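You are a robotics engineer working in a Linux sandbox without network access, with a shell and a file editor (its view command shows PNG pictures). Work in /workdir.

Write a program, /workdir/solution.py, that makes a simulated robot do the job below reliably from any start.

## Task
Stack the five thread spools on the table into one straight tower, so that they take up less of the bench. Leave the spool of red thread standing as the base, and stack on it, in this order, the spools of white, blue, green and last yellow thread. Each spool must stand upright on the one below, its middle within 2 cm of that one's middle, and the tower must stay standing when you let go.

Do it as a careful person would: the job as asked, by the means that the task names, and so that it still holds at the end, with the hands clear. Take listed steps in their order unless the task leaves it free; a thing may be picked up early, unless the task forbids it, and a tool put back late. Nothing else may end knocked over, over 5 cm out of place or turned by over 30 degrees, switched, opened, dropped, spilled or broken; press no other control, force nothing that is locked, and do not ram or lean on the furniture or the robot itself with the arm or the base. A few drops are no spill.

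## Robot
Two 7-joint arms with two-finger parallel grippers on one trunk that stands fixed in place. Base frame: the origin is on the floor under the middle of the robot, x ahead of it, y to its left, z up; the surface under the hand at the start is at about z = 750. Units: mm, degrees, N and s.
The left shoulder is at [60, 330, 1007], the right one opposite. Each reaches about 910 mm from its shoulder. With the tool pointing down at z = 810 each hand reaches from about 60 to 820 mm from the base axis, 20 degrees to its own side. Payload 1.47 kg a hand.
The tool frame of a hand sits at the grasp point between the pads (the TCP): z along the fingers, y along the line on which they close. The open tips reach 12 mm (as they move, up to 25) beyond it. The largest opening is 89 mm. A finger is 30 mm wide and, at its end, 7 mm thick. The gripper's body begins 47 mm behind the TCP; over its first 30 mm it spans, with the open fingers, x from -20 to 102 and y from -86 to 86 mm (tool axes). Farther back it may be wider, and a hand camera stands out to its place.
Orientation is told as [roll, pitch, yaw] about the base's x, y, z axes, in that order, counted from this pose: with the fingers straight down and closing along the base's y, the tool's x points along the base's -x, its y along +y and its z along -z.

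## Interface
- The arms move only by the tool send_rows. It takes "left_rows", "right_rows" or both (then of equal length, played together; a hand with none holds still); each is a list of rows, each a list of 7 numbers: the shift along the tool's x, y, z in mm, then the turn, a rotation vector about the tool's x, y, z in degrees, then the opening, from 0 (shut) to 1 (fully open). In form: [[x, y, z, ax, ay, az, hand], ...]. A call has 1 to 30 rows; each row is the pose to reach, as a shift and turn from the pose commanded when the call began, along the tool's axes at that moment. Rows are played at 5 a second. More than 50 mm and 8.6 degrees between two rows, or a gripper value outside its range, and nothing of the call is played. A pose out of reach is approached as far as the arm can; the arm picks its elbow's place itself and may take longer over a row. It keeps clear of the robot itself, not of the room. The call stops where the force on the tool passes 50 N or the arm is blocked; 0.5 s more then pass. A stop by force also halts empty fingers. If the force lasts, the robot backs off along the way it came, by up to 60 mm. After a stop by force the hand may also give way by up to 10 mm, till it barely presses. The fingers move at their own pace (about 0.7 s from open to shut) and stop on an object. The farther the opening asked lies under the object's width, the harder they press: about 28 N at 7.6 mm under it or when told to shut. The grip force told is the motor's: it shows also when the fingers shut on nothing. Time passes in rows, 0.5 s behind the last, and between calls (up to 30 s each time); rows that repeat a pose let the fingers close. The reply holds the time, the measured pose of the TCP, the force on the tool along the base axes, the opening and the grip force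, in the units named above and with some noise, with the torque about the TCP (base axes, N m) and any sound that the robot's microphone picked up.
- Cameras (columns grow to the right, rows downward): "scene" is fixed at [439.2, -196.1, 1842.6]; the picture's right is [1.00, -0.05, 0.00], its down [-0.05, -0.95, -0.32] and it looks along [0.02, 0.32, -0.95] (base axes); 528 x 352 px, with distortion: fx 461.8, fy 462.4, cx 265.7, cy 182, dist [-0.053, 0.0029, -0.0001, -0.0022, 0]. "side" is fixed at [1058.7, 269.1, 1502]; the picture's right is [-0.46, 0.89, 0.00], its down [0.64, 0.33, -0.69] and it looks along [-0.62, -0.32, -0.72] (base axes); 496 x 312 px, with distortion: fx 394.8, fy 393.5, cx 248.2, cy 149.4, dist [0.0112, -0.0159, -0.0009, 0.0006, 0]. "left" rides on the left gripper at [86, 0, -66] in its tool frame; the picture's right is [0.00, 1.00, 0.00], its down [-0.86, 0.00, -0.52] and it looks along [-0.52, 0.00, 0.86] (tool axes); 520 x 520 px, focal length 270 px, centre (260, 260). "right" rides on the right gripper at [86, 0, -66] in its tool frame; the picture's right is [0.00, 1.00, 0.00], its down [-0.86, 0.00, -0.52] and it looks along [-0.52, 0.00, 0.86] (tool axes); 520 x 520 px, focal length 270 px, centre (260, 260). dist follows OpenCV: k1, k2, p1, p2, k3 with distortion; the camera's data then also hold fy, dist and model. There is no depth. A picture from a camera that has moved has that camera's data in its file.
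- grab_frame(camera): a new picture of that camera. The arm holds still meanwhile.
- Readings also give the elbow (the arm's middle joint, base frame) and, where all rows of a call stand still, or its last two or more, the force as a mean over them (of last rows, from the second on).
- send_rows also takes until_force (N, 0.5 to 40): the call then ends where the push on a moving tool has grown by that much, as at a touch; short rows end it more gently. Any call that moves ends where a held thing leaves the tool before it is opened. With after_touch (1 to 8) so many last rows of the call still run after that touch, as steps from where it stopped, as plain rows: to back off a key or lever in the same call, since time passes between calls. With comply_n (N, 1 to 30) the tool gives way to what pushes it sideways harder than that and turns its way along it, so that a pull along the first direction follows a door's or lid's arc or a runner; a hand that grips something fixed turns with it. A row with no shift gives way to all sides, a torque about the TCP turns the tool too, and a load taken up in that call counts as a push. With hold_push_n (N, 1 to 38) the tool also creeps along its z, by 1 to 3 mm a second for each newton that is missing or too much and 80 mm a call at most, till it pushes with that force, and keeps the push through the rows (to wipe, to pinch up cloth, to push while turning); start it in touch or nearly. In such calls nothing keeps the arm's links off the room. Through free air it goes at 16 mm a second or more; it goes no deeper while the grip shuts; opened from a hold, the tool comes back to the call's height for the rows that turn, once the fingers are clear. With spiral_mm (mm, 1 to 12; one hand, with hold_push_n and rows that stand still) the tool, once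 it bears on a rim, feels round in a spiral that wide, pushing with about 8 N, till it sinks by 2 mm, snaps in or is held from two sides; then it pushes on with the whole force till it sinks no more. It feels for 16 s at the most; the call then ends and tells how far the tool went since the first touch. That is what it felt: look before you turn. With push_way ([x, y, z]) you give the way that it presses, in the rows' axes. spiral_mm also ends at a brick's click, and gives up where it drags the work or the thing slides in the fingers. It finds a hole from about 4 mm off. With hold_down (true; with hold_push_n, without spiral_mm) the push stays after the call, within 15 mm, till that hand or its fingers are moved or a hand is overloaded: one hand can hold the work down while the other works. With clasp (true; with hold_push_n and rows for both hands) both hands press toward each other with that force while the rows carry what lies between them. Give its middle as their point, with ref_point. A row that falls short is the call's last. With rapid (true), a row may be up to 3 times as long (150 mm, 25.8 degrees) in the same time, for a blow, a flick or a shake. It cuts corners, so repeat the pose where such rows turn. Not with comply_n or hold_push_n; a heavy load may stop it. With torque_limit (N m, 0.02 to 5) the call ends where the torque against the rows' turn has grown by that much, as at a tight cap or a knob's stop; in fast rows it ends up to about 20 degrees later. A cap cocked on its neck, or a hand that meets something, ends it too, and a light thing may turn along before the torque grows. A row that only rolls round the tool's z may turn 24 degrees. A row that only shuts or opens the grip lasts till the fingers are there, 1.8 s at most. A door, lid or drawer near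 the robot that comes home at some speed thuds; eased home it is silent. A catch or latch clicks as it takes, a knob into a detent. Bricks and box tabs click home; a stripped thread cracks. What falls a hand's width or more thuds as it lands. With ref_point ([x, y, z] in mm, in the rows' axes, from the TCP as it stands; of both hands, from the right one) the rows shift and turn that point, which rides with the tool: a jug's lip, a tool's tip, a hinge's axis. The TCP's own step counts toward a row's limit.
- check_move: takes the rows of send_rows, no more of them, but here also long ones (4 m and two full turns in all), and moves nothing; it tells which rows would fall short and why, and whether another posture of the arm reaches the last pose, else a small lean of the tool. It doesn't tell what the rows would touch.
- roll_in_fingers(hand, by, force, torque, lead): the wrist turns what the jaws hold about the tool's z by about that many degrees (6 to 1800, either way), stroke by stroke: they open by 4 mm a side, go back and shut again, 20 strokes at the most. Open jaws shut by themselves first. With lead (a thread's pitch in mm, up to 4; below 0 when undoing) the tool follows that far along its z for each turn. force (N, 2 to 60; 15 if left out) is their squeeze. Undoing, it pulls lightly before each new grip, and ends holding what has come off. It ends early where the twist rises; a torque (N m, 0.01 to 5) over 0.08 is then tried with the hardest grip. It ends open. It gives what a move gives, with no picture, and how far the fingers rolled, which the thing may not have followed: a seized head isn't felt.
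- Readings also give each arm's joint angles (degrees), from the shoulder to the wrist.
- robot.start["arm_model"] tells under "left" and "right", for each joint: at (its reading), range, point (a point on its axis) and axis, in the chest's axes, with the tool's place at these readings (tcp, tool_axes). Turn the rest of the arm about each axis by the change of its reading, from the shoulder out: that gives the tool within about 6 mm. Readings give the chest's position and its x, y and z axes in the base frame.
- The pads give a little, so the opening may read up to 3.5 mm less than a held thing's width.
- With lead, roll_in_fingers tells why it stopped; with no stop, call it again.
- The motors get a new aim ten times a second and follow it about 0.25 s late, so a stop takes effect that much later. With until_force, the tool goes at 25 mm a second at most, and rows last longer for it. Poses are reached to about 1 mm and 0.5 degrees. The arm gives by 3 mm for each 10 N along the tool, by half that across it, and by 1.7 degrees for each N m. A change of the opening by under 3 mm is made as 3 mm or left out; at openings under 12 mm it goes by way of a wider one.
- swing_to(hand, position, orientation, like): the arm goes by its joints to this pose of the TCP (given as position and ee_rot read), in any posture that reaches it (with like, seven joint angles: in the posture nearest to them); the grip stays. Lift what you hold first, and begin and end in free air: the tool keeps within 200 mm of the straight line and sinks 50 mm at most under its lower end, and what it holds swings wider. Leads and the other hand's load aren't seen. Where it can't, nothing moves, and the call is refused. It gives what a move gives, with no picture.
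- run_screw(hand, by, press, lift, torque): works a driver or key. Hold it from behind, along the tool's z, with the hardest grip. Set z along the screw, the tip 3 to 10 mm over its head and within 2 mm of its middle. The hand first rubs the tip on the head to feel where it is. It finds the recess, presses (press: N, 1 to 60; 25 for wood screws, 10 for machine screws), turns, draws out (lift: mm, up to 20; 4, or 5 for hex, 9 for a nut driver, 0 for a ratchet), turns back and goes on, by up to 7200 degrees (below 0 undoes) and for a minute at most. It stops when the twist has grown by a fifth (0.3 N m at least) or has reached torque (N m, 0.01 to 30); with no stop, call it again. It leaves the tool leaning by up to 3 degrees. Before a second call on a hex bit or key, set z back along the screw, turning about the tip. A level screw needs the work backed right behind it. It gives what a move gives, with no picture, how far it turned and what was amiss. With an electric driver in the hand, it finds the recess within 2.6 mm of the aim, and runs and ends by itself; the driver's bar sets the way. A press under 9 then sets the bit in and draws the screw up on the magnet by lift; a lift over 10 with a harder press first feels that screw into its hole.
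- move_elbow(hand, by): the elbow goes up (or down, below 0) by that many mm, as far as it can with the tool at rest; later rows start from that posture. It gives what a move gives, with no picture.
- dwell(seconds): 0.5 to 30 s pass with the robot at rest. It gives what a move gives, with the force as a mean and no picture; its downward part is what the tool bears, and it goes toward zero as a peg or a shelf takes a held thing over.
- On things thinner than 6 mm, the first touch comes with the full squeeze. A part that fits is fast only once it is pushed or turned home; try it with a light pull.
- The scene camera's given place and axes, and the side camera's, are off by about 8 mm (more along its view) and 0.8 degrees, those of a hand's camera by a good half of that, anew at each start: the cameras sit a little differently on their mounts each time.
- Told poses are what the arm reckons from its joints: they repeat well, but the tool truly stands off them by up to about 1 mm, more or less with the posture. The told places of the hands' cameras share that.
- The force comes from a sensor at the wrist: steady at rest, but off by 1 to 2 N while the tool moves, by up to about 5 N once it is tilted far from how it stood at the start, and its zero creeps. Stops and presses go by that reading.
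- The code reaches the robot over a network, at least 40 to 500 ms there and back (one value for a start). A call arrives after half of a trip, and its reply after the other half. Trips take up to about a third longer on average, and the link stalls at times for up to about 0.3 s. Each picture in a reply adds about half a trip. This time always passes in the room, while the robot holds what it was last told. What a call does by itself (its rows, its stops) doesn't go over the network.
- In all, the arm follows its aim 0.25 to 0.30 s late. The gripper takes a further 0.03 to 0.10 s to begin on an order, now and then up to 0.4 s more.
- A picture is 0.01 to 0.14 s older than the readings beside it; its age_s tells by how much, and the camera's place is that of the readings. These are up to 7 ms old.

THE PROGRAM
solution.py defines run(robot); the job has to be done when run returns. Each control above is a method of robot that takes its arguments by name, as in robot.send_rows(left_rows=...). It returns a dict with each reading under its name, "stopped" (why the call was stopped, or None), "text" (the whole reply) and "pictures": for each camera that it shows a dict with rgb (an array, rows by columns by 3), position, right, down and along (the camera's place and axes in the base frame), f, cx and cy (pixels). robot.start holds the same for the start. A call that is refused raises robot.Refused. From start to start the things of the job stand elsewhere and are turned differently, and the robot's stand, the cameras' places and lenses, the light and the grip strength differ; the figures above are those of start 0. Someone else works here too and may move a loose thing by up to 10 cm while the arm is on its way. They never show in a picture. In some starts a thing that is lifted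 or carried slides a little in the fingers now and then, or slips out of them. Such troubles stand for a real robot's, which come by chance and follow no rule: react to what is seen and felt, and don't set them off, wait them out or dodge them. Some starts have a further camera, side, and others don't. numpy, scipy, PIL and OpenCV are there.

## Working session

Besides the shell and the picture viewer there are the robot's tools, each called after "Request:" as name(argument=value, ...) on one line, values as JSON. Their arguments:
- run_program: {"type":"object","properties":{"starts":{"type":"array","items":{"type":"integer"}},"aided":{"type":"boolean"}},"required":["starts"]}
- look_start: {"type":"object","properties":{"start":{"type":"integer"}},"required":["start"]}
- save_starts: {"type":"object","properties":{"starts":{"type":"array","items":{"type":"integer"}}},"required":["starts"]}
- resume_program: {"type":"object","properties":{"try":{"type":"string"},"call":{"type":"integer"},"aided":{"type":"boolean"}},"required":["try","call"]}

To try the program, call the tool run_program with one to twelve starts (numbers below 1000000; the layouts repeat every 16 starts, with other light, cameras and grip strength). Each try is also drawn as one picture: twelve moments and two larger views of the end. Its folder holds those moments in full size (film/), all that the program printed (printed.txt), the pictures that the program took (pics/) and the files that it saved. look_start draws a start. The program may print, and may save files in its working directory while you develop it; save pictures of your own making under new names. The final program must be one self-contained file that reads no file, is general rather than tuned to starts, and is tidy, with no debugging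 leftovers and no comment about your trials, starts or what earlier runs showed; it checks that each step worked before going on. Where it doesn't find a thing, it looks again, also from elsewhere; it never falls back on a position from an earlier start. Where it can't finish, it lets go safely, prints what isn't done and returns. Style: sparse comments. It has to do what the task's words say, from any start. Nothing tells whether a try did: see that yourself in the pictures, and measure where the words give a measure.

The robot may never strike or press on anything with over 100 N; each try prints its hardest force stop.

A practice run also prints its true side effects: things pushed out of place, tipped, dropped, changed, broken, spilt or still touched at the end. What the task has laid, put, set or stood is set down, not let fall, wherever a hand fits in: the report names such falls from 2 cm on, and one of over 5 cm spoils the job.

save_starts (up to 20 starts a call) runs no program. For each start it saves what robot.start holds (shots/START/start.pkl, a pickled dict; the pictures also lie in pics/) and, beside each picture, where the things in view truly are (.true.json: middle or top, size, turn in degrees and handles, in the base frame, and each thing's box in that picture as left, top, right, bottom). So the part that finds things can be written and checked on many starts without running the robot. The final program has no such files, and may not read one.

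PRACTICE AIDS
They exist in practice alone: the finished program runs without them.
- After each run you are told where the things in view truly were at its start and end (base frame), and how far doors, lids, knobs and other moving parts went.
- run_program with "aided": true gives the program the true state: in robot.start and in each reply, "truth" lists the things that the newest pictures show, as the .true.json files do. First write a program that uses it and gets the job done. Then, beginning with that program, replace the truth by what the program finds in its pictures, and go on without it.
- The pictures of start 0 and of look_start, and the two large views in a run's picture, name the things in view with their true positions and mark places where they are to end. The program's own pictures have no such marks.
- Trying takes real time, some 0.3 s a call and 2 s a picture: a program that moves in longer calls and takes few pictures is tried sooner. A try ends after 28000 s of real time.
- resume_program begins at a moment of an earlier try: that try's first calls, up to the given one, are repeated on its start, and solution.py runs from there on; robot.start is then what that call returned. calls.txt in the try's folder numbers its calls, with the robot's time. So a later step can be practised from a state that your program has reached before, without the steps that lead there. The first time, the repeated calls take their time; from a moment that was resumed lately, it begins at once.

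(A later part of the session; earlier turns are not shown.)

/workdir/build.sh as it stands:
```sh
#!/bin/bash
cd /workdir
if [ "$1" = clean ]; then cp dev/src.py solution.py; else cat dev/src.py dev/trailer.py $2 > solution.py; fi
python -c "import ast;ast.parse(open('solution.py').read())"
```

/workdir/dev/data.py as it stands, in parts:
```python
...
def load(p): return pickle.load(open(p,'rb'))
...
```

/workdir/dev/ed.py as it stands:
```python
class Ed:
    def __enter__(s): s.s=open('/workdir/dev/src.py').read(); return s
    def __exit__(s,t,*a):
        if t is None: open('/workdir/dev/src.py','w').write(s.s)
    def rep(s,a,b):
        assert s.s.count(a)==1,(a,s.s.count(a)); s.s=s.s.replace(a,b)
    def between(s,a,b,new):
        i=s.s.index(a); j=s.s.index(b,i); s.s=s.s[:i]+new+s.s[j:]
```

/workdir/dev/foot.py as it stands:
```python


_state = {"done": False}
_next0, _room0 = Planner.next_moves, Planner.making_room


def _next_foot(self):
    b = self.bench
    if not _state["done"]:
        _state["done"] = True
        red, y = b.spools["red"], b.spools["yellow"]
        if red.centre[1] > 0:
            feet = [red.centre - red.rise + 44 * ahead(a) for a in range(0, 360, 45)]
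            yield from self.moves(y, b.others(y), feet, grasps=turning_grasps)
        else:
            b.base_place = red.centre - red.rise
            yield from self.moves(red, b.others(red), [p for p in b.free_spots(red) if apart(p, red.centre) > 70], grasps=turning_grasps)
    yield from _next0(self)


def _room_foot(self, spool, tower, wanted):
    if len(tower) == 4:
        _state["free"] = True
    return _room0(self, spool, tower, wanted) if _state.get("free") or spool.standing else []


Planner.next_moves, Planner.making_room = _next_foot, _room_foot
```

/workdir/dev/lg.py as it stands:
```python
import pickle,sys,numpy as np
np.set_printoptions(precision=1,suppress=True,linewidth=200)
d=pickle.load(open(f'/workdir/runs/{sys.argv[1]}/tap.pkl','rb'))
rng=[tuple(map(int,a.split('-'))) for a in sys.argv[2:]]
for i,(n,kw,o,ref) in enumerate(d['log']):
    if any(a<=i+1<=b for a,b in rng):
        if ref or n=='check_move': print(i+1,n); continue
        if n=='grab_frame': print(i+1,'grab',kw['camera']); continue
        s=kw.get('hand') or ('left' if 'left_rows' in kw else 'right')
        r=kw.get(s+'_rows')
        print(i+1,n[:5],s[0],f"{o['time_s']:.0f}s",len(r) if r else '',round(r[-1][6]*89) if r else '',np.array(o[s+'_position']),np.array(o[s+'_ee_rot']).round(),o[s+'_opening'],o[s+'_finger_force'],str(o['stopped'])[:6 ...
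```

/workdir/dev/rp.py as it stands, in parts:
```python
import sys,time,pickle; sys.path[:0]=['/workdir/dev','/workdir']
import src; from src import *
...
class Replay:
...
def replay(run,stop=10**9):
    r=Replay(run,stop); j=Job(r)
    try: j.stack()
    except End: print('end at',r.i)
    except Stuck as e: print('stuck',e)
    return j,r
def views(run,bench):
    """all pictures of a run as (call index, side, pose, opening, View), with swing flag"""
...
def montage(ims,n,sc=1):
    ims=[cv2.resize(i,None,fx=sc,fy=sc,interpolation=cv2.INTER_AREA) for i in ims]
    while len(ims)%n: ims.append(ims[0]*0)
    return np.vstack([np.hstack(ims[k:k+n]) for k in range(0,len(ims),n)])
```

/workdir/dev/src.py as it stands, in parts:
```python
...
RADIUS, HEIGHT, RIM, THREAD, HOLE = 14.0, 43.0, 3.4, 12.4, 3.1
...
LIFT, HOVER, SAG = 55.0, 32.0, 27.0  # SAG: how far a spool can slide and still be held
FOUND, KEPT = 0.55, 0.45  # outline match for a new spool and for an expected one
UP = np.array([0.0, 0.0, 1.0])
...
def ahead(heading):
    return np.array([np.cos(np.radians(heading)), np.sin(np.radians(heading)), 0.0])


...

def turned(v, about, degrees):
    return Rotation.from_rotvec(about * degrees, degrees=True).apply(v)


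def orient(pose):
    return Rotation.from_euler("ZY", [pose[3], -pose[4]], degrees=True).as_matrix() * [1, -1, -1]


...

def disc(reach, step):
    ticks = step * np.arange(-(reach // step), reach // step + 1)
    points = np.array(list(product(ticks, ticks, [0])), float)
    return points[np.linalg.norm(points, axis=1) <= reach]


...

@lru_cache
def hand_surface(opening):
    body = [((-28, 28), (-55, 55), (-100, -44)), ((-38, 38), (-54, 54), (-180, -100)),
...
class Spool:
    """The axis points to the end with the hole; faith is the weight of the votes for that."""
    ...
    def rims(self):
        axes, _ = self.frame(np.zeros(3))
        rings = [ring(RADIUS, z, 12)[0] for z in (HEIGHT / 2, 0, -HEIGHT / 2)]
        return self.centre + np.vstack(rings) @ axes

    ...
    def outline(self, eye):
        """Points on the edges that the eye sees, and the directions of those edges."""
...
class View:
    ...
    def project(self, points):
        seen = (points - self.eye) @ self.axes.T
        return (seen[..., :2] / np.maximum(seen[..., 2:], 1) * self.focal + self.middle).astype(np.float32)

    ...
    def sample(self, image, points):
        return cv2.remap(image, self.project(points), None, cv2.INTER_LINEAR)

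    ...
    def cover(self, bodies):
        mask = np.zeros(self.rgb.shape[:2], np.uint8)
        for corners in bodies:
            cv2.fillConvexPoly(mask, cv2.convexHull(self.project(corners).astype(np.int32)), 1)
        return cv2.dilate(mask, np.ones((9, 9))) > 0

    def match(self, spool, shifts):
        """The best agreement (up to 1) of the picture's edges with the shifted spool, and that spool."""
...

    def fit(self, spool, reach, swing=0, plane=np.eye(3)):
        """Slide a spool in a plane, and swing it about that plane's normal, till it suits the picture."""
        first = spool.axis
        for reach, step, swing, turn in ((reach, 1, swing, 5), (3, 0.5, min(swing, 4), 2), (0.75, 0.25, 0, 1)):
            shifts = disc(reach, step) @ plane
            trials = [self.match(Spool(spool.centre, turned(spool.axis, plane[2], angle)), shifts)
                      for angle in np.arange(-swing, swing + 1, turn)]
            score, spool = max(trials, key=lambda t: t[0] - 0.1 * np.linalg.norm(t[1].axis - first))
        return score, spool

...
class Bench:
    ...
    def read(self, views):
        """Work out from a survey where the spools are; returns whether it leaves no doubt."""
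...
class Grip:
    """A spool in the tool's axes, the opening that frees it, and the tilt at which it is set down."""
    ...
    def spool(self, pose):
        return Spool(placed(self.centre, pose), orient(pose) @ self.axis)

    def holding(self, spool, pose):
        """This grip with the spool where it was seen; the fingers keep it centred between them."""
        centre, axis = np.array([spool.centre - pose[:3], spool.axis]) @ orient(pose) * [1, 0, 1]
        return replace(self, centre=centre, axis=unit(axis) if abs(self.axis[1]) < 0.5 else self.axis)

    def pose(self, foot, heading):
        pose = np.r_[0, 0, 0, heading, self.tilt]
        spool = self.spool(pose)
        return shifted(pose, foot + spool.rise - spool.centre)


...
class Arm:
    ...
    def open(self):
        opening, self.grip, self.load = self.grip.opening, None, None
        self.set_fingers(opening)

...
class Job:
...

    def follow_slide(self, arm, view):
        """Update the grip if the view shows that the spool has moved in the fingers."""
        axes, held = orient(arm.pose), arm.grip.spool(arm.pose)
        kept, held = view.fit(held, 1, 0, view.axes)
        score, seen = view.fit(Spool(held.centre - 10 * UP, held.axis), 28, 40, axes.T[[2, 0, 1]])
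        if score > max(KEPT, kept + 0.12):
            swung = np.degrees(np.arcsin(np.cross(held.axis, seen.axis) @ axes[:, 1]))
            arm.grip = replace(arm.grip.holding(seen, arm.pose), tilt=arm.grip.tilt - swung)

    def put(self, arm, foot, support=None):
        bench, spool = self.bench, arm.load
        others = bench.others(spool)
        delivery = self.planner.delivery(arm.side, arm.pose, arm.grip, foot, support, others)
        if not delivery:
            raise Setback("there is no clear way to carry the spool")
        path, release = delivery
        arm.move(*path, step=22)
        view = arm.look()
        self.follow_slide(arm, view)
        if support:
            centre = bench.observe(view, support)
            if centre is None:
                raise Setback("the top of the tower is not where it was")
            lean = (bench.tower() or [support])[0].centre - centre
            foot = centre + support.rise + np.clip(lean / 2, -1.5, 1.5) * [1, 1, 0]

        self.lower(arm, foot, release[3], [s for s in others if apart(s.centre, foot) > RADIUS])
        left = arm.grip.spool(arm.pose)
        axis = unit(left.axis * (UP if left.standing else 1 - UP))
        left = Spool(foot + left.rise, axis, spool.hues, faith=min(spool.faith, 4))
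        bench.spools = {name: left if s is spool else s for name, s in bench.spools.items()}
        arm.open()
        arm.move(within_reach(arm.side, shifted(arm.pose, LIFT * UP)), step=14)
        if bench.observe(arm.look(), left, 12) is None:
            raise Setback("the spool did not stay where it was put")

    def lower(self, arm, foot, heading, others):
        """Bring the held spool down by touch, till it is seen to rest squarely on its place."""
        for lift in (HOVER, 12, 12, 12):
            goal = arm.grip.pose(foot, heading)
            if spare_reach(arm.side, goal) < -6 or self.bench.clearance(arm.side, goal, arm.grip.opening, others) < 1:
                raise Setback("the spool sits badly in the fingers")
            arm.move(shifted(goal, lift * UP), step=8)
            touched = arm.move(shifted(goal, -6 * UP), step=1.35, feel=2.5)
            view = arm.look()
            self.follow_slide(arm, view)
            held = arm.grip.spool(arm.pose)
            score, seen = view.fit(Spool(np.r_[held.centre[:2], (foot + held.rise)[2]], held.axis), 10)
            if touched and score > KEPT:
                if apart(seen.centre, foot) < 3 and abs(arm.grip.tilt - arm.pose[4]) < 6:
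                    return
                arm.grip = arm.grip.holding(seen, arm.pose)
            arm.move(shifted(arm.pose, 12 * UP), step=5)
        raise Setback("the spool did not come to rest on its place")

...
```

Request:
run_program(starts=[0,1,2,12], aided=true)

```text
start 0: the program ran to its end; ended at 275 s after 151 calls; force stops 0; side effects: none; picture: runs/013_start0/film.png
truly, at the start (base frame, mm): thread spool middle [639.0, -46.0, 771.0], turned -36.0 degrees; thread spool middle [609.0, 79.0, 771.0], turned 7.0 degrees; thread spool middle [476.0, 263.0, 771.0], turned 77.0 degrees; thread spool middle [638.0, 246.0, 771.0], turned -2.0 degrees; thread spool middle [679.0, 89.0, 771.0], turned -174.0 degrees; old coin cell middle [714.0, -578.0, 753.0], turned 110.0 degrees; read button middle [759.0, -538.0, 774.0], slid to -0.0 (shut 0.0, open 2.0); new coin cell middle [711.0, -452.0, 753.0], turned -50.0 degrees; reader switch middle [759.0, -480.0, 777.0], slid to 0.0 (shut 0.0, open 12.0); brass wool tin middle [765.0, -735.0, 765.0], turned -90.0 degrees; tester button middle [750.0, -393.0, 774.0], slid to -0.0 (shut 0.0, open 2.0); tip thermometer middle [820.0, -635.0, 762.0], turned -90.0 degrees; sensor reader middle [825.0, -510.0, 762.0], turned -90.0 degrees; bare sensor board middle [722.0, -347.0, 753.0], turned -95.0 degrees; cell tester middle [800.0, -385.0, 764.0], turned -90.0 degrees; spares box lid middle [820.0, 376.0, 898.0], turned to -0.0 degrees (shut 0.0, open 150.0)
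truly, at the end (base frame, mm): thread spool middle [609.0, 78.0, 814.0], turned -13.0 degrees; thread spool middle [609.0, 79.0, 771.0], turned 7.0 degrees; thread spool middle [609.0, 78.0, 857.0], turned 62.0 degrees; thread spool middle [609.0, 77.0, 900.0], turned -18.0 degrees; thread spool middle [609.0, 77.0, 943.0], turned -142.0 degrees
truly, parts that move: read button slides from 0 (shut) to 2 (open) mm: -0 at the start, -0 to -0 on the way, -0 at the end; reader switch slides from 0 (shut) to 12 (open) mm: 0 at the start, 0 to 0 on the way, 0 at the end; tester button slides from 0 (shut) to 2 (open) mm: -0 at the start, -0 to -0 on the way, -0 at the end; spares box lid turns from 0 (shut) to 150 (open) degrees: -0 at the start, -0 to -0 on the way, -0 at the end; zip bag flap turns from 0 (shut) to 120 (open) degrees: -0 at the start, -0 to -0 on the way, -0 at the end; valve nut turns from 0 (shut) to 720 (open) degrees: 0 at the start, 0 to 0 on the way, 0 at the end; zip bag flap turns from 0 (shut) to 120 (open) degrees: -0 at the start, -0 to -0 on the way, -0 at the end; zip bag flap turns from 0 (shut) to 120 (open) degrees: -0 at the start, -0 to -0 on the way, -0 at the end
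read 10 True red[607.6  78.5 771.5]x9f22 yellow[677.2  88.6 771.5]x9f20 white[637.6 -46.2 771.5]x9f22 green[636.4 245.2 771.5]x6f10 blue[474.7 262.1 771.5]x5f7
['yellow'] left m26 [685.5  99.8 789.5  53.6 -30. ] t60 -> [563.6  78.5 750. ] ASIDE
Looking again: the spool is not the one expected under the hand.
read 10 True yellow[639.5  30.4 771.5]x10f24 red[607.7  78.5 771.5]x9f22 white[637.5 -46.4 771.5]x9f22 green[636.5 245.3 771.5]x6f10 blue[474.8 261.9 771.5]x5f7
['white'] left m29 [637.5 -46.4 784.  -48.1   0. ] t0 -> [607.7  78.5 793. ] 
['yellow'] left m24 [639.5  30.4 784.  -57.3   0. ] t0 -> [585. -70. 750.] ASIDE
['blue'] left m30 [474.8 261.9 784.   -9.3   0. ] t0 -> [607.5  78.1 836. ] 
['green'] left m30 [636.4 245.3 784.   -8.4   0. ] t0 -> [607.3  77.4 879. ] 
['yellow'] left m30 [584.4 -71.1 784.  -37.4   0. ] t0 -> [607.2  76.1 922. ] 
The tower stands: red, white, blue, green, yellow.

start 1: the program ran to its end; ended at 504 s after 268 calls; force stops 0; side effects: none; picture: runs/013_start1/film.png
truly, at the start (base frame, mm): thread spool middle [619.0, -19.0, 771.0], turned 164.0 degrees; thread spool middle [580.0, 97.0, 771.0], turned 92.0 degrees; thread spool middle [681.0, -36.0, 771.0], turned -117.0 degrees; thread spool middle [806.0, 49.0, 771.0], turned 86.0 degrees; thread spool middle [752.0, -118.0, 771.0], turned -71.0 degrees; bare sensor board middle [772.0, -447.0, 753.0], turned -95.0 degrees; sensor board middle [856.0, -81.0, 753.0], turned -77.0 degrees; tester button middle [800.0, -493.0, 774.0], slid to -0.0 (shut 0.0, open 2.0); old coin cell middle [850.0, -56.0, 753.0], turned -77.0 degrees; new coin cell middle [761.0, -552.0, 753.0], turned -50.0 degrees
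truly, at the end (base frame, mm): thread spool middle [581.0, 96.0, 814.0], turned 63.0 degrees; thread spool middle [580.0, 97.0, 771.0], turned 92.0 degrees; thread spool middle [582.0, 97.0, 857.0], turned -102.0 degrees; thread spool middle [581.0, 97.0, 900.0], turned 83.0 degrees; thread spool middle [582.0, 97.0, 943.0], turned 21.0 degrees
truly, parts that move: tester button slides from 0 (shut) to 2 (open) mm: -0 at the start, -0 to -0 on the way, -0 at the end; spares box lid turns from 0 (shut) to 150 (open) degrees: -0 at the start, -0 to -0 on the way, -0 at the end; valve nut turns from 0 (shut) to 720 (open) degrees: 0 at the start, 0 to 0 on the way, 0 at the end; zip bag flap turns from 0 (shut) to 120 (open) degrees: -0 at the start, -0 to -0 on the way, -0 at the end; zip bag flap turns from 0 (shut) to 120 (open) degrees: -0 at the start, -0 to -0 on the way, -0 at the end; zip bag flap turns from 0 (shut) to 120 (open) degrees: -0 at the start, -0 to -0 on the way, -0 at the end; zip bag flap turns from 0 (shut) to 120 (open) degrees: -0 at the start, -0 to -0 on the way, -0 at the end
read 10 True white[619.5 -19.1 771.5]x10f22 blue[681.5 -36.1 771.5]x9f22 red[580.9  96.5 771.5]x8f19 yellow[ 752.3 -118.   771.5]x8f13 green[806.   48.9 771.5]x7f8
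['yellow'] right m26 [ 752.8 -132.   789.5  -88.   -30. ] t60 -> [549.8  65.4 750. ] ASIDE
['white'] left m30 [619.  -19.4 784.  -32.    0. ] t0 -> [580.3  96.4 793. ] 
Looking again: the spool sits badly in the fingers.
read 10 True blue[681.3 -35.9 771.5]x9f22 red[580.5  96.9 771.5]x8f19 yellow[554.   63.5 764. ]LY29x10f0 green[805.5  48.9 771.5]x7f9 white[717.1 101.6 771.5]x8f7
   head 38 faith 3.4
['white'] left m30 [716.9 101.6 784.  -19.2   0. ] t0 -> [580.5  96.9 793. ] 
['blue'] right m30 [681.3 -35.9 784.   25.3   0. ] t0 -> [581.  96. 836.] 
['green'] left m22 [806.   48.8 784.  -20.7  30. ] t30 -> [581.5  97.6 879. ] 
['yellow'] right m8 [539.3  52.1 779.1  38.   55. ] t55 -> [585. -55. 750.] ASIDE
['yellow'] right m28 [604.1 -54.1 781.3 -15.6 -30. ] t60 -> [655. -35. 750.] ASIDE
['yellow'] right m26 [569.7 -43.7 778.  -17.6  60. ] t-30 -> [585. -55. 750.] ASIDE
['yellow'] left m30 [586.  -54.5 784.  -36.2   0. ] t0 -> [580.4  97.  922. ] 
The tower stands: red, white, blue, green, yellow.

start 2: the program ran to its end; ended at 2344 s after 967 calls; force stops 0; side effects: spool a tipped; spool a was pushed out of place; picture: runs/013_start2/film.png
truly, at the start (base frame, mm): thread spool middle [709.0, 36.0, 771.0], turned 52.0 degrees; thread spool middle [611.0, -122.0, 771.0], turned 50.0 degrees; thread spool middle [680.0, 86.0, 771.0], turned -95.0 degrees; thread spool middle [736.0, 196.0, 771.0], turned -13.0 degrees; thread spool middle [668.0, -140.0, 771.0], turned 85.0 degrees
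truly, at the end (base frame, mm): thread spool middle [709.0, 36.0, 771.0], turned 52.0 degrees; thread spool middle [610.0, 45.0, 764.0], turned -56.0 degrees; thread spool middle [680.0, 86.0, 771.0], turned -95.0 degrees; thread spool middle [736.0, 196.0, 771.0], turned -13.0 degrees; thread spool middle [668.0, -140.0, 771.0], turned 85.0 degrees
truly, parts that move: spares box lid turns from 0 (shut) to 150 (open) degrees: -0 at the start, -0 to -0 on the way, -0 at the end; zip bag flap turns from 0 (shut) to 120 (open) degrees: -0 at the start, -0 to -0 on the way, -0 at the end; valve nut turns from 0 (shut) to 720 (open) degrees: 0 at the start, 0 to 0 on the way, 0 at the end; zip bag flap turns from 0 (shut) to 120 (open) degrees: -0 at the start, -0 to -0 on the way, -0 at the end; zip bag flap turns from 0 (shut) to 120 (open) degrees: -0 at the start, -0 to -0 on the way, -0 at the end; tester button slides from 0 (shut) to 2 (open) mm: -0 at the start, -0 to -0 on the way, -0 at the end
f0
   head -145 faith 2.9
['red'] left m4 [ 594.5   35.9  781.3 -145.   -30. ] t60 -> [ 610.2 -121.9  750. ] ASIDE
Looking again: a spool is no longer where it was.
read 10 True blue[679.3  86.9 771.5]x9f21 white[708.3  37.2 771.5]x9f11 yellow[ 667.2 -139.4  771.5]x7f15 green[735.2 196.8 771.5]x7f12 red[609.3  46.3 764. ]LY35x10f0
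   head -145 faith 3.4
['red'] right m4 [624.   56.6 780.7  35.   20. ] t20 -> [625. -20. 750.] ASIDE
Looking again: a spool is no longer where it was.
read 10 True blue[679.3  86.7 771.5]x9f21 white[708.4  36.9 771.5]x9f11 yellow[ 667.3 -139.7  771.5]x7f15 green[735.5 196.8 771.5]x7f12 red[609.5  46.2 764. ]LY36x10f0
   head -146 faith 3.3
['red'] left m4 [594.4  36.  777.   34.    0. ] t0 -> [625. -20. 750.] ASIDE
Looking again: a spool is no longer where it was.
read 10 True blue[679.4  86.8 771.5]x9f21 yellow[ 667.4 -139.6  771.5]x7f15 white[708.6  36.9 771.5]x9f11 green[735.3 196.7 771.5]x7f12 red[609.6  46.2 764. ]LY34x10f0
   head -146 faith 3.4
['red'] left m3 [ 594.5   36.1  785.  -146.    40. ] t40 -> [625. -20. 750.] ASIDE
Looking again: a spool is no longer where it was.
read 10 True blue[679.4  86.9 771.5]x9f21 yellow[ 667.3 -139.6  771.5]x7f15 white[708.4  37.1 771.5]x9f12 green[735.2 196.8 771.5]x7f12 red[609.4  46.3 764. ]LY35x10f0
   head -145 faith 3.3
['red'] left m3 [ 594.5   35.9  785.  -145.    40. ] t40 -> [625. -20. 750.] ASIDE
Looking again: a spool is no longer where it was.
read 10 True blue[679.4  86.7 771.5]x9f21 yellow[ 667.4 -139.5  771.5]x7f15 white[708.4  37.1 771.5]x9f12 green[735.5 196.8 771.5]x7f12 red[609.5  46.4 764. ]LY32x10f0
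   head -145 faith 3.4
['red'] left m2 [624.1  56.6 780.7  35.   20. ] t20 -> [625. -20. 750.] ASIDE
Looking again: a spool is no longer where it was.
read 10 True blue[679.3  86.8 771.5]x9f21 yellow[ 667.2 -139.6  771.5]x7f15 white[708.3  37.  771.5]x9f12 green[735.2 196.7 771.5]x7f12 red[609.5  46.2 764. ]LY34x10f0
   head -146 faith 3.4
['red'] left m2 [603.8  54.4 791.7 -56.   20. ] t20 -> [625. -20. 750.] ASIDE
Looking again: a spool is no longer where it was.
read 10 True blue[679.3  86.9 771.5]x9f21 yellow[ 667.4 -139.5  771.5]x7f15 white[708.3  37.1 771.5]x9f11 green[735.3 197.  771.5]x7f12 red[609.6  46.4 764. ]LY29x10f0
   head -147 faith 2.4
['red'] right m1 [624.5  56.1 779.1  33.   55. ] t55 -> [625. -20. 750.] ASIDE
Looking again: a spool is no longer where it was.
Not done, because too many steps went wrong. Not stacked: red, white, blue, green, yellow.

start 12: the program ran to its end; ended at 245 s after 130 calls; force stops 0; side effects: none; picture: runs/013_start12/film.png
truly, at the start (base frame, mm): thread spool middle [653.0, -171.0, 771.0], turned -172.0 degrees; thread spool middle [686.0, 195.0, 771.0], turned -71.0 degrees; thread spool middle [683.0, 256.0, 771.0], turned 90.0 degrees; thread spool middle [738.0, 130.0, 771.0], turned 23.0 degrees; thread spool middle [570.0, -38.0, 771.0], turned -151.0 degrees; old coin cell middle [764.0, -678.0, 753.0], turned 110.0 degrees; new coin cell middle [761.0, -552.0, 753.0], turned -50.0 degrees; read button middle [809.0, -638.0, 774.0], slid to -0.0 (shut 0.0, open 2.0); reader switch middle [809.0, -580.0, 777.0], slid to 0.0 (shut 0.0, open 12.0); tester button middle [800.0, -493.0, 774.0], slid to -0.0 (shut 0.0, open 2.0); bare sensor board middle [772.0, -447.0, 753.0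], turned -95.0 degrees; brass wool tin middle [815.0, -835.0, 765.0], turned -90.0 degrees
truly, at the end (base frame, mm): thread spool middle [687.0, 195.0, 814.0], turned -159.0 degrees; thread spool middle [686.0, 195.0, 771.0], turned -71.0 degrees; thread spool middle [688.0, 195.0, 857.0], turned 129.0 degrees; thread spool middle [688.0, 195.0, 900.0], turned 27.0 degrees; thread spool middle [688.0, 195.0, 943.0], turned -115.0 degrees
truly, parts that move: read button slides from 0 (shut) to 2 (open) mm: -0 at the start, -0 to -0 on the way, -0 at the end; reader switch slides from 0 (shut) to 12 (open) mm: 0 at the start, 0 to 0 on the way, 0 at the end; tester button slides from 0 (shut) to 2 (open) mm: -0 at the start, -0 to -0 on the way, -0 at the end; spares box lid turns from 0 (shut) to 150 (open) degrees: -0 at the start, -0 to -0 on the way, -0 at the end; valve nut turns from 0 (shut) to 720 (open) degrees: 0 at the start, 0 to 0 on the way, 0 at the end; zip bag flap turns from 0 (shut) to 120 (open) degrees: -0 at the start, -0 to -0 on the way, -0 at the end; zip bag flap turns from 0 (shut) to 120 (open) degrees: -0 at the start, -0 to -0 on the way, -0 at the end; zip bag flap turns from 0 (shut) to 120 (open) degrees: -0 at the start, -0 to -0 on the way, -0 at the end
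read 10 True yellow[569.6 -37.8 771.5]x10f23 green[737.9 130.4 771.5]x8f15 blue[683.1 256.8 771.5]x6f9 red[686.4 195.7 771.5]x6f12 white[ 652.8 -171.1  771.5]x6f14
['yellow'] right m28 [583.1 -41.5 789.5 -15.2 -30. ] t60 -> [655.3 164.6 750. ] ASIDE
Looking again: the spool is not the one expected under the hand.
read 10 True green[737.9 130.5 771.5]x8f14 yellow[ 550.2 -115.3  771.5]x8f17 blue[683.2 256.7 771.5]x6f9 red[686.3 195.7 771.5]x6f12 white[ 652.8 -170.9  771.5]x6f14
['white'] left m24 [ 652.8 -170.9  784.   -40.2   20. ] t20 -> [686.3 195.7 793. ] 
['blue'] left m22 [683.1 256.5 784.  -51.7  10. ] t10 -> [687.2 195.6 836. ] 
['green'] left m27 [737.9 130.6 784.  -16.4   0. ] t0 -> [686.9 195.8 879. ] 
['yellow'] left m30 [ 550.3 -115.1  784.   -42.2    0. ] t0 -> [688.1 195.8 922. ] 
The tower stands: red, white, blue, green, yellow.
```

```bash
cd /workdir; python - <<'E'
import sys; sys.path.insert(0,'dev')
from rp import *
b=Bench(); V=views('013_start1',b)
print([(v.i+1,v.side[0],v.last[:2]) for v in V if v.last!='swing_to'][:34])
E
```

```text
[(27, 'r', 'se'), (29, 'r', 'se'), (32, 'r', 'se'), (35, 'r', 'se'), (38, 'r', 'se'), (41, 'r', 'se'), (47, 'l', 'se'), (49, 'l', 'se'), (52, 'l', 'se'), (55, 'l', 'se'), (57, 'l', 'se'), (60, 'l', 'se'), (64, 'l', 'se'), (68, 'l', 'se'), (72, 'l', 'se'), (75, 'l', 'se'), (78, 'l', 'se'), (82, 'l', 'se'), (86, 'l', 'se'), (90, 'l', 'se'), (93, 'l', 'se'), (96, 'l', 'se'), (100, 'l', 'se'), (104, 'l', 'se'), (108, 'l', 'se'), (140, 'l', 'se'), (145, 'l', 'se'), (147, 'l', 'se'), (150, 'l', 'se'), (153, 'l', 'se'), (156, 'l', 'se'), (159, 'l', 'se'), (165, 'r', 'se'), (167, 'r', 'se')]
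```

```bash
cd /workdir; python dev/lg.py 013_start1 53-72; python - <<'E'
import sys; sys.path.insert(0,'dev')
from rp import *
b=Bench(); V=views('013_start1',b)
ims=[]
for v in V:
    if v.i+1 in (38,41,55,57,60,64,68,140):
        im=v.rgb[130:490,80:440].copy(); cv2.putText(im,str(v.i+1),(5,30),0,1,(0,255,0),2); ims.append(im)
cv2.imwrite('m1.png',montage(ims[:12],4,.9)[...,::-1])
E
```

```text
53 send_ l 111s 3 0 [618.7 -19.  784.1] [  0.  -0. 148.] 27.1 28.4 
54 send_ l 114s 13 0 [547.2 111.4 859.4] [  0.   0. 156.] 27.1 27.6 
55 grab left
56 send_ l 120s 20 0 [566.1 -89.4 830. ] [  0. -25.  68.] 27.1 27.9 
57 grab left
58 send_ l 121s 1 0 [566.2 -89.7 830.5] [  0. -25.  68.] 27.1 27.7 
59 send_ l 127s 30 0 [566.5 -89.8 792.5] [  0. -25.  68.] 27.1 27.7 
60 grab left
61 send_ l 129s 4 0 [566.5 -89.6 804.6] [  0. -25.  68.] 27.1 27.7 
62 send_ l 130s 2 0 [566.5 -90.1 810.4] [  0. -25.  68.] 27.1 28.2 
63 send_ l 134s 15 0 [566.8 -90.  792.5] [  0. -25.  68.] 27.1 28.0 
64 grab left
65 send_ l 136s 4 0 [566.5 -89.5 804.4] [  0. -25.  68.] 27.1 28.1 
66 send_ l 137s 2 0 [566.3 -89.4 810.4] [  0. -25.  68.] 27.1 28.1 
67 send_ l 140s 15 0 [567.  -89.7 792.7] [  0. -25.  68.] 27.1 27.9 
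68 grab left
69 send_ l 142s 4 0 [566.6 -89.4 804.3] [  0. -25.  68.] 27.1 27.9 
70 send_ l 143s 2 0 [566.6 -89.4 810.4] [  0. -25.  68.] 27.1 28.7 
71 send_ l 147s 15 0 [566.2 -89.7 792.5] [  0. -25.  68.] 27.1 27.5 
72 grab left
```

View /workdir/m1.png

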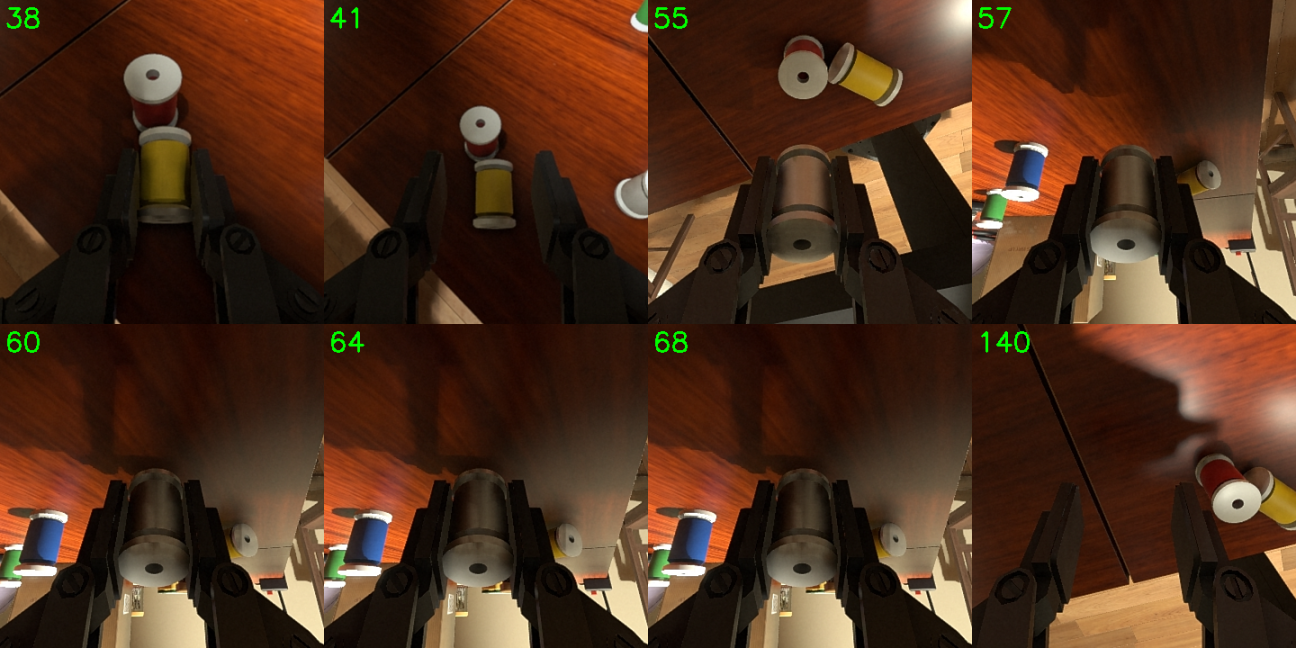

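```bash
cd /workdir; cat > dev/sl.py <<'E'
import sys; sys.path.insert(0,'/workdir/dev')
from rp import *
exec(open('/workdir/dev/foot.py').read())
ims=[]
def draw(im,v,s,c):
    for p in v.project(s.outline(v.eye)[0]): cv2.circle(im,(int(p[0]*2),int(p[1]*2)),1,c,-1)
def fs(self,arm,view):
    axes, held = orient(arm.pose), arm.grip.spool(arm.pose)
    kept, held = view.fit(held, 1, 0, view.axes)
    score, seen = view.fit(Spool(held.centre - 10 * UP, held.axis), 28, 40, axes.T[[2, 0, 1]])
    print(arm.robot.i,round(kept,2),round(score,2),(held.centre-arm.pose[:3])@axes,(seen.centre-arm.pose[:3])@axes,seen.axis@axes*10)
    im=cv2.resize(view.rgb,None,fx=2,fy=2); draw(im,view,held,(0,255,0)); draw(im,view,seen,(255,0,255)); ims.append(im[440:900,340:700])
    f0(self,arm,view)
f0=Job.follow_slide; Job.follow_slide=fs
replay('013_start1',65)
cv2.imwrite('/workdir/m1.png',montage(ims[2:6],4,.9)[...,::-1])
E
python dev/sl.py
```

```text
35 0.69 0.7 [-3.2 -0.5 22.6] [-3.1 -0.5 22.4] [-4.7  0.  -8.8]
38 0.61 0.62 [-3.   0.5 22.8] [-3.6  0.5 23.5] [-5.   0.  -8.7]
55 0.6 0.73 [-0.1  0.2 12.4] [-22.4   0.2  40.1] [-4.2 -0.  -9.1]
Looking again: the spool sits badly in the fingers.
57 0.63 0.65 [-22.4  -0.8  40.1] [-34.7  -0.8  55.4] [-4.7  0.  -8.8]
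60 0.57 0.59 [-22.8  -0.5  39.9] [-34.8  -0.5  54.9] [-4.7  0.  -8.8]
64 0.57 0.63 [-22.8  -0.8  39.9] [-34.6  -0.8  54.4] [-4.4  0.  -9. ]
end at 65
```

View /workdir/m1.png

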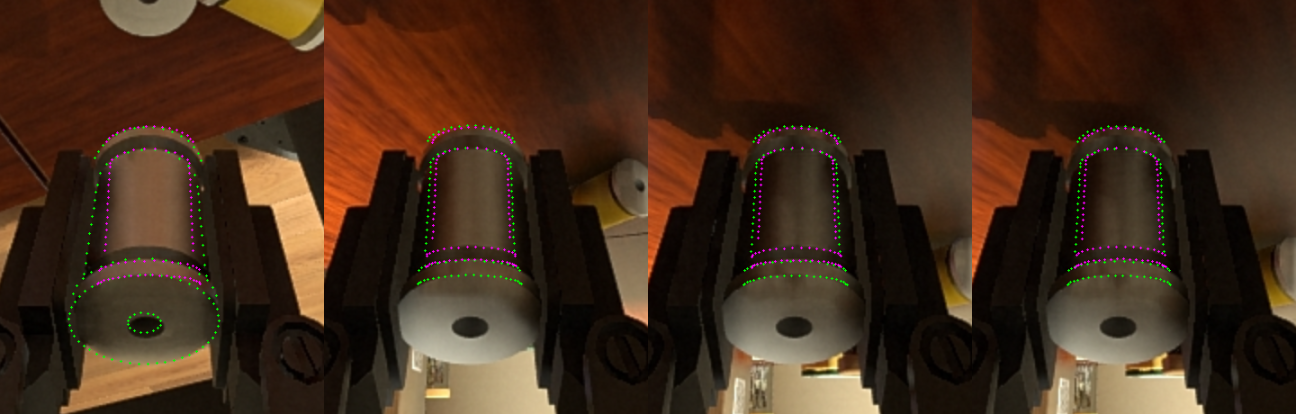

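```bash
cd /workdir; python - <<'E'
import pickle,glob,numpy as np
from scipy.spatial.transform import Rotation as R
np.set_printoptions(precision=0,suppress=True)
shown=False
for f in sorted(glob.glob('runs/*/tap.pkl')):
    d=pickle.load(open(f,'rb'))
    if not d['start'].get('truth'): continue
    held=None; out=[]
    for i,(n,kw,o,ref) in enumerate(d['log']):
        if ref or n=='check_move': continue
        if n=='send_rows':
            s='left' if 'left_rows' in kw else 'right'; op=round(kw[s+'_rows'][-1][6]*89)
            p=np.array(o[s+'_position']); ax=R.from_euler('xyz',o[s+'_ee_rot'],degrees=True).as_matrix()@np.diag([-1,1,-1])
            if op==0 and o[s+'_opening']>20: held=held or [first]
            else:
                if held and len(held)>1 and max(np.linalg.norm(h-held[0]) for h in held)>3: out.append((i,held))
                held=None
        if n=='grab_frame':
            T=[t for t in o.get('truth',[]) if 'spool' in t['name']]
            if not shown and T: print(T[0]); shown=True
            if T and kw['camera']==locals().get('s'):
                c=min(((np.array(t['middle'])-p)@ax for t in T),key=np.linalg.norm)
                if held: held.append(c)
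                else: first=c
    print(f[5:-8],[(i,[str(x) for x in h[:4]]) for i,h in out])
E
```

```text
{'name': 'thread spool', 'centre': [619.0, -19.0, 771.0], 'size': [28.0, 28.0, 43.0], 'yaw': 164.0, 'tilt': 0, 'foot_top_z': [750.0, 793.0]}Traceback (most recent call last):
  File "<stdin>", line 22, in <module>
  File "<stdin>", line 22, in <genexpr>
KeyError: 'middle'
```

```bash
cd /workdir; cat > dev/slides.py <<'E'
import pickle,glob,numpy as np,sys
from scipy.spatial.transform import Rotation as R
for f in sorted(glob.glob(f'/workdir/runs/{sys.argv[1]}*/tap.pkl')):
    d=pickle.load(open(f,'rb'))
    if not d['start'].get('truth'): continue
    held=None; out=[]; s=None
    for i,(n,kw,o,ref) in enumerate(d['log']):
        if ref or n=='check_move': continue
        if n=='send_rows':
            s='left' if 'left_rows' in kw else 'right'; op=round(kw[s+'_rows'][-1][6]*89)
            p=np.array(o[s+'_position']); ax=R.from_euler('xyz',o[s+'_ee_rot'],degrees=True).as_matrix()@np.diag([-1,1,-1])
            if op==0 and o[s+'_opening']>20: held=held or [first]
            else:
                if held and len(held)>1 and max(np.linalg.norm(h[:3]-held[0][:3]) for h in held)>3: out.append((i,held))
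                held=None
        if n=='grab_frame':
            T=[t for t in o.get('truth',[]) if 'spool' in t['name']]
            if T and kw['camera']==s:
                c=min((np.r_[(np.array(t['centre'])-p)@ax,t['tilt'],np.degrees(np.arctan2(ax[2,0],-ax[2,2]))] for t in T),key=lambda c:np.linalg.norm(c[:3]))
                if held: held.append(c)
                else: first=c
    print(f[14:-8],[(i,[str(x.round().astype(int)) for x in h[:4]]) for i,h in out])
E
python dev/slides.py 0
```

```text
009_start1 []
009_start2 []
009_start7 [(187, ['[ 0  0 13  0  0]', '[ 0 -1 13  0  0]', '[-1  0 10  0  0]'])]
010_start3 []
010_start4 []
010_start6 [(247, ['[-2  1 13  0 10]', '[-3  0 15  0 10]', '[-3 -1 16  0 10]'])]
010_start7 [(158, ['[ 1  0 13  0  0]', '[ 1  0 16  0  0]', '[ 0  0 16  0  0]'])]
012_start0 []
012_start11 [(421, ['[-4  0 12  0 20]', '[-6  0 16  0 20]', '[-5  0 16  0 20]'])]
012_start3 []
012_start8 []
013_start0 []
013_start1 []
013_start12 []
013_start2 []
```

```bash
cd /workdir; python - <<'E'
import sys; sys.path.insert(0,'dev')
from ed import Ed
with Ed() as e:
    e.between('''        axes, held = orient(arm.pose), arm.grip.spool(arm.pose)
        kept''','''        if score > max(KEPT, kept + 0.12):''','''        closing, held = orient(arm.pose)[:, 1], arm.grip.spool(arm.pose)
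        kept, held = view.fit(held, 1, 0, view.axes)
        mostly_down = np.array([UP, 0.4 * ahead(arm.pose[3]), closing])
        score, seen = view.fit(Spool(held.centre - 10 * UP, held.axis), 14, 15, mostly_down)
''')
    e.rep("np.cross(held.axis, seen.axis) @ axes[:, 1]","np.cross(held.axis, seen.axis) @ closing")
    e.rep('''        """Whether the view shows bare table where the spool should be."""
        bare = view.bare * ~view.cover([other.rims() for other in others])
        return view.sample(bare, spool.top + disc(9, 3)[None]).mean() > 0.8
''','''        """Whether the view shows bare table where the spool's flanges should be; red thread may pass for wood."""
        bare = view.bare * ~view.cover([other.rims() for other in others])
        ends = spool.axis * (HEIGHT - RIM) / 2 * [[1], [-1]]
        points = spool.top + (disc(9, 3) if spool.standing else ends)
        return view not in spool.sightings and view.sample(bare, points[None]).mean() > 0.8
''')
E
cat > dev/sl2.py <<'E'
import sys; sys.path.insert(0,'/workdir/dev')
from rp import *
for run in sys.argv[1:]:
    b=Bench(); V=views(run,b); log=Replay(run).log
    b.read(V[:10]); grip=None; out=[]; prev=None
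    for v in V:
        if v.last!='send_rows': grip=None; continue
        k=v.i-1
        kw=log[k][1]; op=round(kw[v.side+'_rows'][-1][6]*89); real=log[k][2][v.side+'_opening']
        if op or real<20: grip=None; prev=(v,op); continue
        if grip is None:
            p,o=prev; ax=orient(p.pose)
            if o==44: z=750+21.5+43*round((p.pose[2]-784)/43); c=[Spool(np.r_[p.pose[:2],z])]
            else: c=[Spool(np.r_[p.pose[:2],764.],ahead(p.pose[3]+(90 if o==56 else a))) for a in (0,180)]
            sc,s=max((p.fit(x,22) for x in c),key=lambda t:t[0])
            grip=Grip(None,s.axis@ax,o,0).holding(s,p.pose)
        closing, held = orient(v.pose)[:, 1], grip.spool(v.pose)
        kept, held = v.fit(held, 1, 0, v.axes)
        score, seen = v.fit(Spool(held.centre - 10 * UP, held.axis), 14, 15, np.array([UP, 0.4 * ahead(v.pose[3]), closing]))
        d=seen.centre-held.centre; sw=np.degrees(np.arcsin(np.cross(held.axis, seen.axis) @ closing))
        if score>kept+0.06 or kept<0.5: out.append(f"{v.i+1}:{kept:.2f}>{score:.2f} dz{d[2]:.0f} dx{d@ahead(v.pose[3]):.0f} r{sw:.0f}{'*' if score>max(KEPT,kept+.12) else ''}")
        if score>max(KEPT,kept+.12): grip=grip.holding(seen,v.pose)
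    print(run,' | '.join(out[:7]),flush=True)
E
ls runs/*/tap.pkl | cut -d/ -f2 | grep -v -e 013_start2 -e 008_start7| OMP_NUM_THREADS=1 timeout 570 xargs -P 2 -n 1 python dev/sl2.py
```

```text
008_start0 
008_start11 36:0.58>0.68 dz1 dx1 r2 | 56:0.53>0.68 dz-4 dx-3 r0* | 59:0.56>0.68 dz-5 dx-3 r0
009_start1 127:0.56>0.63 dz-2 dx-2 r0
008_start8 540:0.53>0.61 dz-3 dx2 r5
009_start2 
009_start7 87:0.63>0.71 dz-2 dx-2 r0 | 168:0.45>0.48 dz0 dx1 r-5 | 187:0.51>0.61 dz2 dx2 r0
010_start3 38:0.64>0.71 dz-5 dx-2 r2
010_start4 
010_start6 244:0.65>0.74 dz-3 dx-2 r0
010_start7 155:0.56>0.62 dz-2 dx-2 r0
011_start100 
011_start101 
011_start105 
011_start106 
011_start108 
011_start109 53:0.58>0.67 dz-3 dx-1 r0 | 251:0.80>0.95 dz-0 dx4 r12* | 273:0.60>0.67 dz0 dx1 r2
011_start110 58:0.71>0.78 dz-3 dx-5 r-12
011_start111 
012_start0 35:0.75>0.82 dz-6 dx-6 r10 | 38:0.77>0.84 dz-6 dx-6 r10 | 42:0.77>0.85 dz-6 dx-6 r10 | 58:0.52>0.62 dz-3 dx-1 r0 | 61:0.62>0.72 dz-4 dx-3 r-3 | 100:0.51>0.58 dz-1 dx-5 r-2 | 122:0.76>0.83 dz0 dx3 r8
012_start11 35:0.81>0.88 dz-1 dx-4 r-2 | 38:0.83>0.90 dz-6 dx-5 r11 | 100:0.67>0.74 dz-0 dx-4 r-2 | 166:0.74>0.81 dz0 dx3 r10 | 418:0.56>0.64 dz-4 dx-3 r0 | 421:0.57>0.63 dz-5 dx-3 r0
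012_start3 54:0.77>0.85 dz-2 dx5 r12 | 57:0.78>0.86 dz-1 dx4 r12
012_start8 
013_start0 
013_start1 
013_start12 
```

```bash
cd /workdir; python - <<'E'
import sys; sys.path.insert(0,'dev')
from ed import Ed
with Ed() as e:
    e.between('''    def follow_slide(self, arm, view):''','''    def put(self''','''    def follow_slide(self, arm, view):
        """Update the grip if the view shows that the spool has slid in the fingers."""
        held, jitter = arm.grip.spool(arm.pose), disc(1, 1)
        kept, _ = view.match(held, jitter)
        score, seen = view.match(held, np.vstack([jitter - drop * UP for drop in np.arange(-10, SAG)]))
        if score > max(KEPT, kept + 0.08):
            arm.grip = arm.grip.holding(seen, arm.pose)

''')
    e.rep(" < 3 and abs(arm.grip.tilt - arm.pose[4]) < 6:"," < 3:")
    e.between('''    def fit(self, spool, reach''','''            score, spool = max(trials''','''    def fit(self, spool, reach, swing=0):
        """Slide a spool sideways, and swing it about the vertical, till it suits the picture."""
        first = spool.axis
        for reach, step, swing, turn in ((reach, 1, swing, 5), (3, 0.5, min(swing, 4), 2), (0.75, 0.25, 0, 1)):
            trials = [self.match(Spool(spool.centre, turned(spool.axis, angle)), disc(reach, step))
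                      for angle in np.arange(-swing, swing + 1, turn)]
''')
    e.rep('''def turned(v, about, degrees):
    return Rotation.from_rotvec(about * degrees, degrees=True).apply(v)
''','''def turned(v, degrees):
    return Rotation.from_rotvec(UP * degrees, degrees=True).apply(v)
''')
    e.rep("def disc(reach, step):","@lru_cache\ndef disc(reach, step):")
s=open('dev/sl2.py').read()
a=s.index("        closing, held"); b=s.index("    print(run")
s=s[:a]+'''        held, jitter = grip.spool(v.pose), disc(1, 1)
        kept, _ = v.match(held, jitter)
        score, seen = v.match(held, np.vstack([jitter - drop * UP for drop in np.arange(-10, SAG)]))
        if score>kept+0.04 or kept<0.45: out.append(f"{v.i+1}:{kept:.2f}>{score:.2f} dz{(seen.centre-held.centre)[2]:.0f}{'*' if score>max(KEPT,kept+.08) else ''}")
        if score>max(KEPT,kept+.08): grip=grip.holding(seen,v.pose)
'''+s[b:].replace("print(run","out and print(run")
open('dev/sl2.py','w').write(s)
E
grep -n "turned(" dev/src.py; ls runs/*/tap.pkl | cut -d/ -f2 | grep -v -e 013_start2 -e 008_start7| OMP_NUM_THREADS=1 timeout 570 xargs -P 2 -n 1 python dev/sl2.py
```

```text
69:def turned(v, degrees):
327:            trials = [self.match(Spool(spool.centre, turned(spool.axis, angle)), disc(reach, step))
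008_start11 36:0.48>0.59 dz1* | 39:0.54>0.59 dz-1 | 56:0.34>0.65 dz-5* | 59:0.45>0.64 dz-4*
009_start1 124:0.29>0.32 dz-3 | 127:0.35>0.35 dz-2 | 144:0.68>0.73 dz1 | 164:0.38>0.38 dz0 | 167:0.35>0.41 dz-4
008_start8 74:0.61>0.65 dz-1 | 177:0.37>0.45 dz-1 | 180:0.32>0.47 dz-2* | 520:0.39>0.42 dz-1 | 523:0.36>0.39 dz-1 | 540:0.49>0.72 dz-4* | 562:0.66>0.70 dz-1
009_start7 34:0.56>0.62 dz-1 | 37:0.43>0.53 dz-1* | 87:0.62>0.67 dz-1 | 90:0.60>0.66 dz-1 | 146:0.54>0.59 dz1 | 168:0.44>0.44 dz1 | 187:0.39>0.55 dz4*
010_start3 35:0.38>0.57 dz-3*
010_start4 147:0.63>0.75 dz1* | 167:0.41>0.59 dz-1* | 225:0.65>0.71 dz1 | 228:0.63>0.67 dz1
010_start6 116:0.50>0.58 dz2* | 171:0.52>0.68 dz-1* | 190:0.36>0.50 dz-4* | 244:0.40>0.72 dz-3* | 263:0.51>0.66 dz-3*
010_start7 34:0.52>0.63 dz-1* | 120:0.56>0.69 dz-1* | 155:0.26>0.57 dz-3*
011_start100 54:0.48>0.69 dz-3* | 76:0.61>0.66 dz1 | 95:0.60>0.66 dz-3 | 111:0.58>0.62 dz-1 | 114:0.56>0.60 dz-2 | 133:0.59>0.69 dz-2*
011_start101 35:0.49>0.59 dz-1* | 55:0.55>0.64 dz-1* | 58:0.49>0.58 dz1* | 95:0.60>0.66 dz-1
011_start105 34:0.23>0.55 dz-3* | 85:0.55>0.62 dz-1 | 88:0.49>0.56 dz-2 | 210:0.63>0.69 dz2 | 233:0.55>0.66 dz-1*
011_start106 35:0.66>0.73 dz-2 | 38:0.63>0.71 dz1 | 84:0.60>0.69 dz-1* | 87:0.62>0.67 dz1 | 107:0.56>0.61 dz-1 | 124:0.61>0.72 dz-1* | 127:0.61>0.65 dz1
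011_start108 107:0.57>0.62 dz1
011_start109 37:0.44>0.52 dz1 | 56:0.40>0.58 dz-1* | 251:0.68>0.74 dz-2
011_start110 36:0.39>0.47 dz2 | 128:0.59>0.64 dz2 | 131:0.50>0.57 dz2
011_start111 64:0.54>0.66 dz-2* | 125:0.60>0.69 dz-3*
012_start0 35:0.58>0.72 dz-1* | 58:0.18>0.49 dz-2* | 100:0.42>0.50 dz-1 | 103:0.49>0.56 dz-1 | 119:0.71>0.75 dz-3 | 224:0.49>0.55 dz2
012_start11 35:0.67>0.83 dz-1* | 55:0.28>0.69 dz-2* | 379:0.38>0.67 dz-2* | 382:0.65>0.70 dz1 | 418:0.48>0.63 dz-3* | 421:0.56>0.61 dz-1
012_start3 35:0.70>0.77 dz1 | 115:0.72>0.81 dz3* | 118:0.73>0.80 dz-3 | 191:0.57>0.65 dz-1* | 207:0.60>0.68 dz-1 | 230:0.54>0.59 dz-1
012_start8 90:0.43>0.57 dz-1* | 106:0.53>0.63 dz-1* | 236:0.68>0.72 dz-1
013_start1 75:0.43>0.52 dz1* | 216:0.55>0.62 dz2
013_start12 67:0.58>0.63 dz2 | 102:0.56>0.60 dz1
```

```bash
cd /workdir; sed -i 's/arm.grip.spool(arm.pose), disc(1, 1)/arm.grip.spool(arm.pose), disc(2, 0.5)/' dev/src.py; sed -i 's/disc(1, 1)/disc(2, 0.5)/' dev/sl2.py; ls runs/*/tap.pkl | cut -d/ -f2 | grep -v -e 013_start2 -e 008_start7| OMP_NUM_THREADS=1 timeout 570 xargs -P 2 -n 1 python dev/sl2.py; ./build.sh debug dev/foot.py
```

```text
008_start11 56:0.53>0.69 dz-5* | 59:0.53>0.67 dz-4*
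009_start1 124:0.47>0.55 dz-1*
008_start8 180:0.55>0.64 dz-1* | 540:0.56>0.78 dz-7*
009_start2 59:0.66>0.71 dz1
009_start7 87:0.62>0.68 dz-1 | 168:0.45>0.46 dz-1 | 187:0.41>0.60 dz3*
010_start3 38:0.55>0.63 dz-4
010_start4 167:0.51>0.61 dz-1*
010_start6 190:0.72>0.79 dz-2 | 244:0.60>0.72 dz-3*
010_start7 34:0.60>0.65 dz-1 | 120:0.65>0.70 dz-1 | 155:0.26>0.61 dz-3*
011_start100 57:0.66>0.70 dz-2
011_start105 34:0.28>0.61 dz-3* | 85:0.60>0.66 dz-2 | 210:0.63>0.69 dz2 | 233:0.62>0.68 dz-1
011_start109 53:0.58>0.64 dz-3 | 56:0.54>0.63 dz-4*
012_start0 35:0.66>0.79 dz-1* | 58:0.24>0.54 dz-2* | 100:0.47>0.55 dz-1 | 103:0.52>0.58 dz-1
012_start11 35:0.71>0.85 dz-1* | 55:0.38>0.73 dz-2* | 97:0.63>0.69 dz-1 | 100:0.65>0.70 dz-1 | 379:0.47>0.70 dz-2* | 382:0.65>0.75 dz1* | 418:0.54>0.66 dz-5*
012_start3 35:0.73>0.77 dz1
013_start1 57:0.59>0.64 dz1 | 78:0.44>0.57 dz1* | 108:0.63>0.67 dz-1
013_start12 102:0.60>0.65 dz1
```

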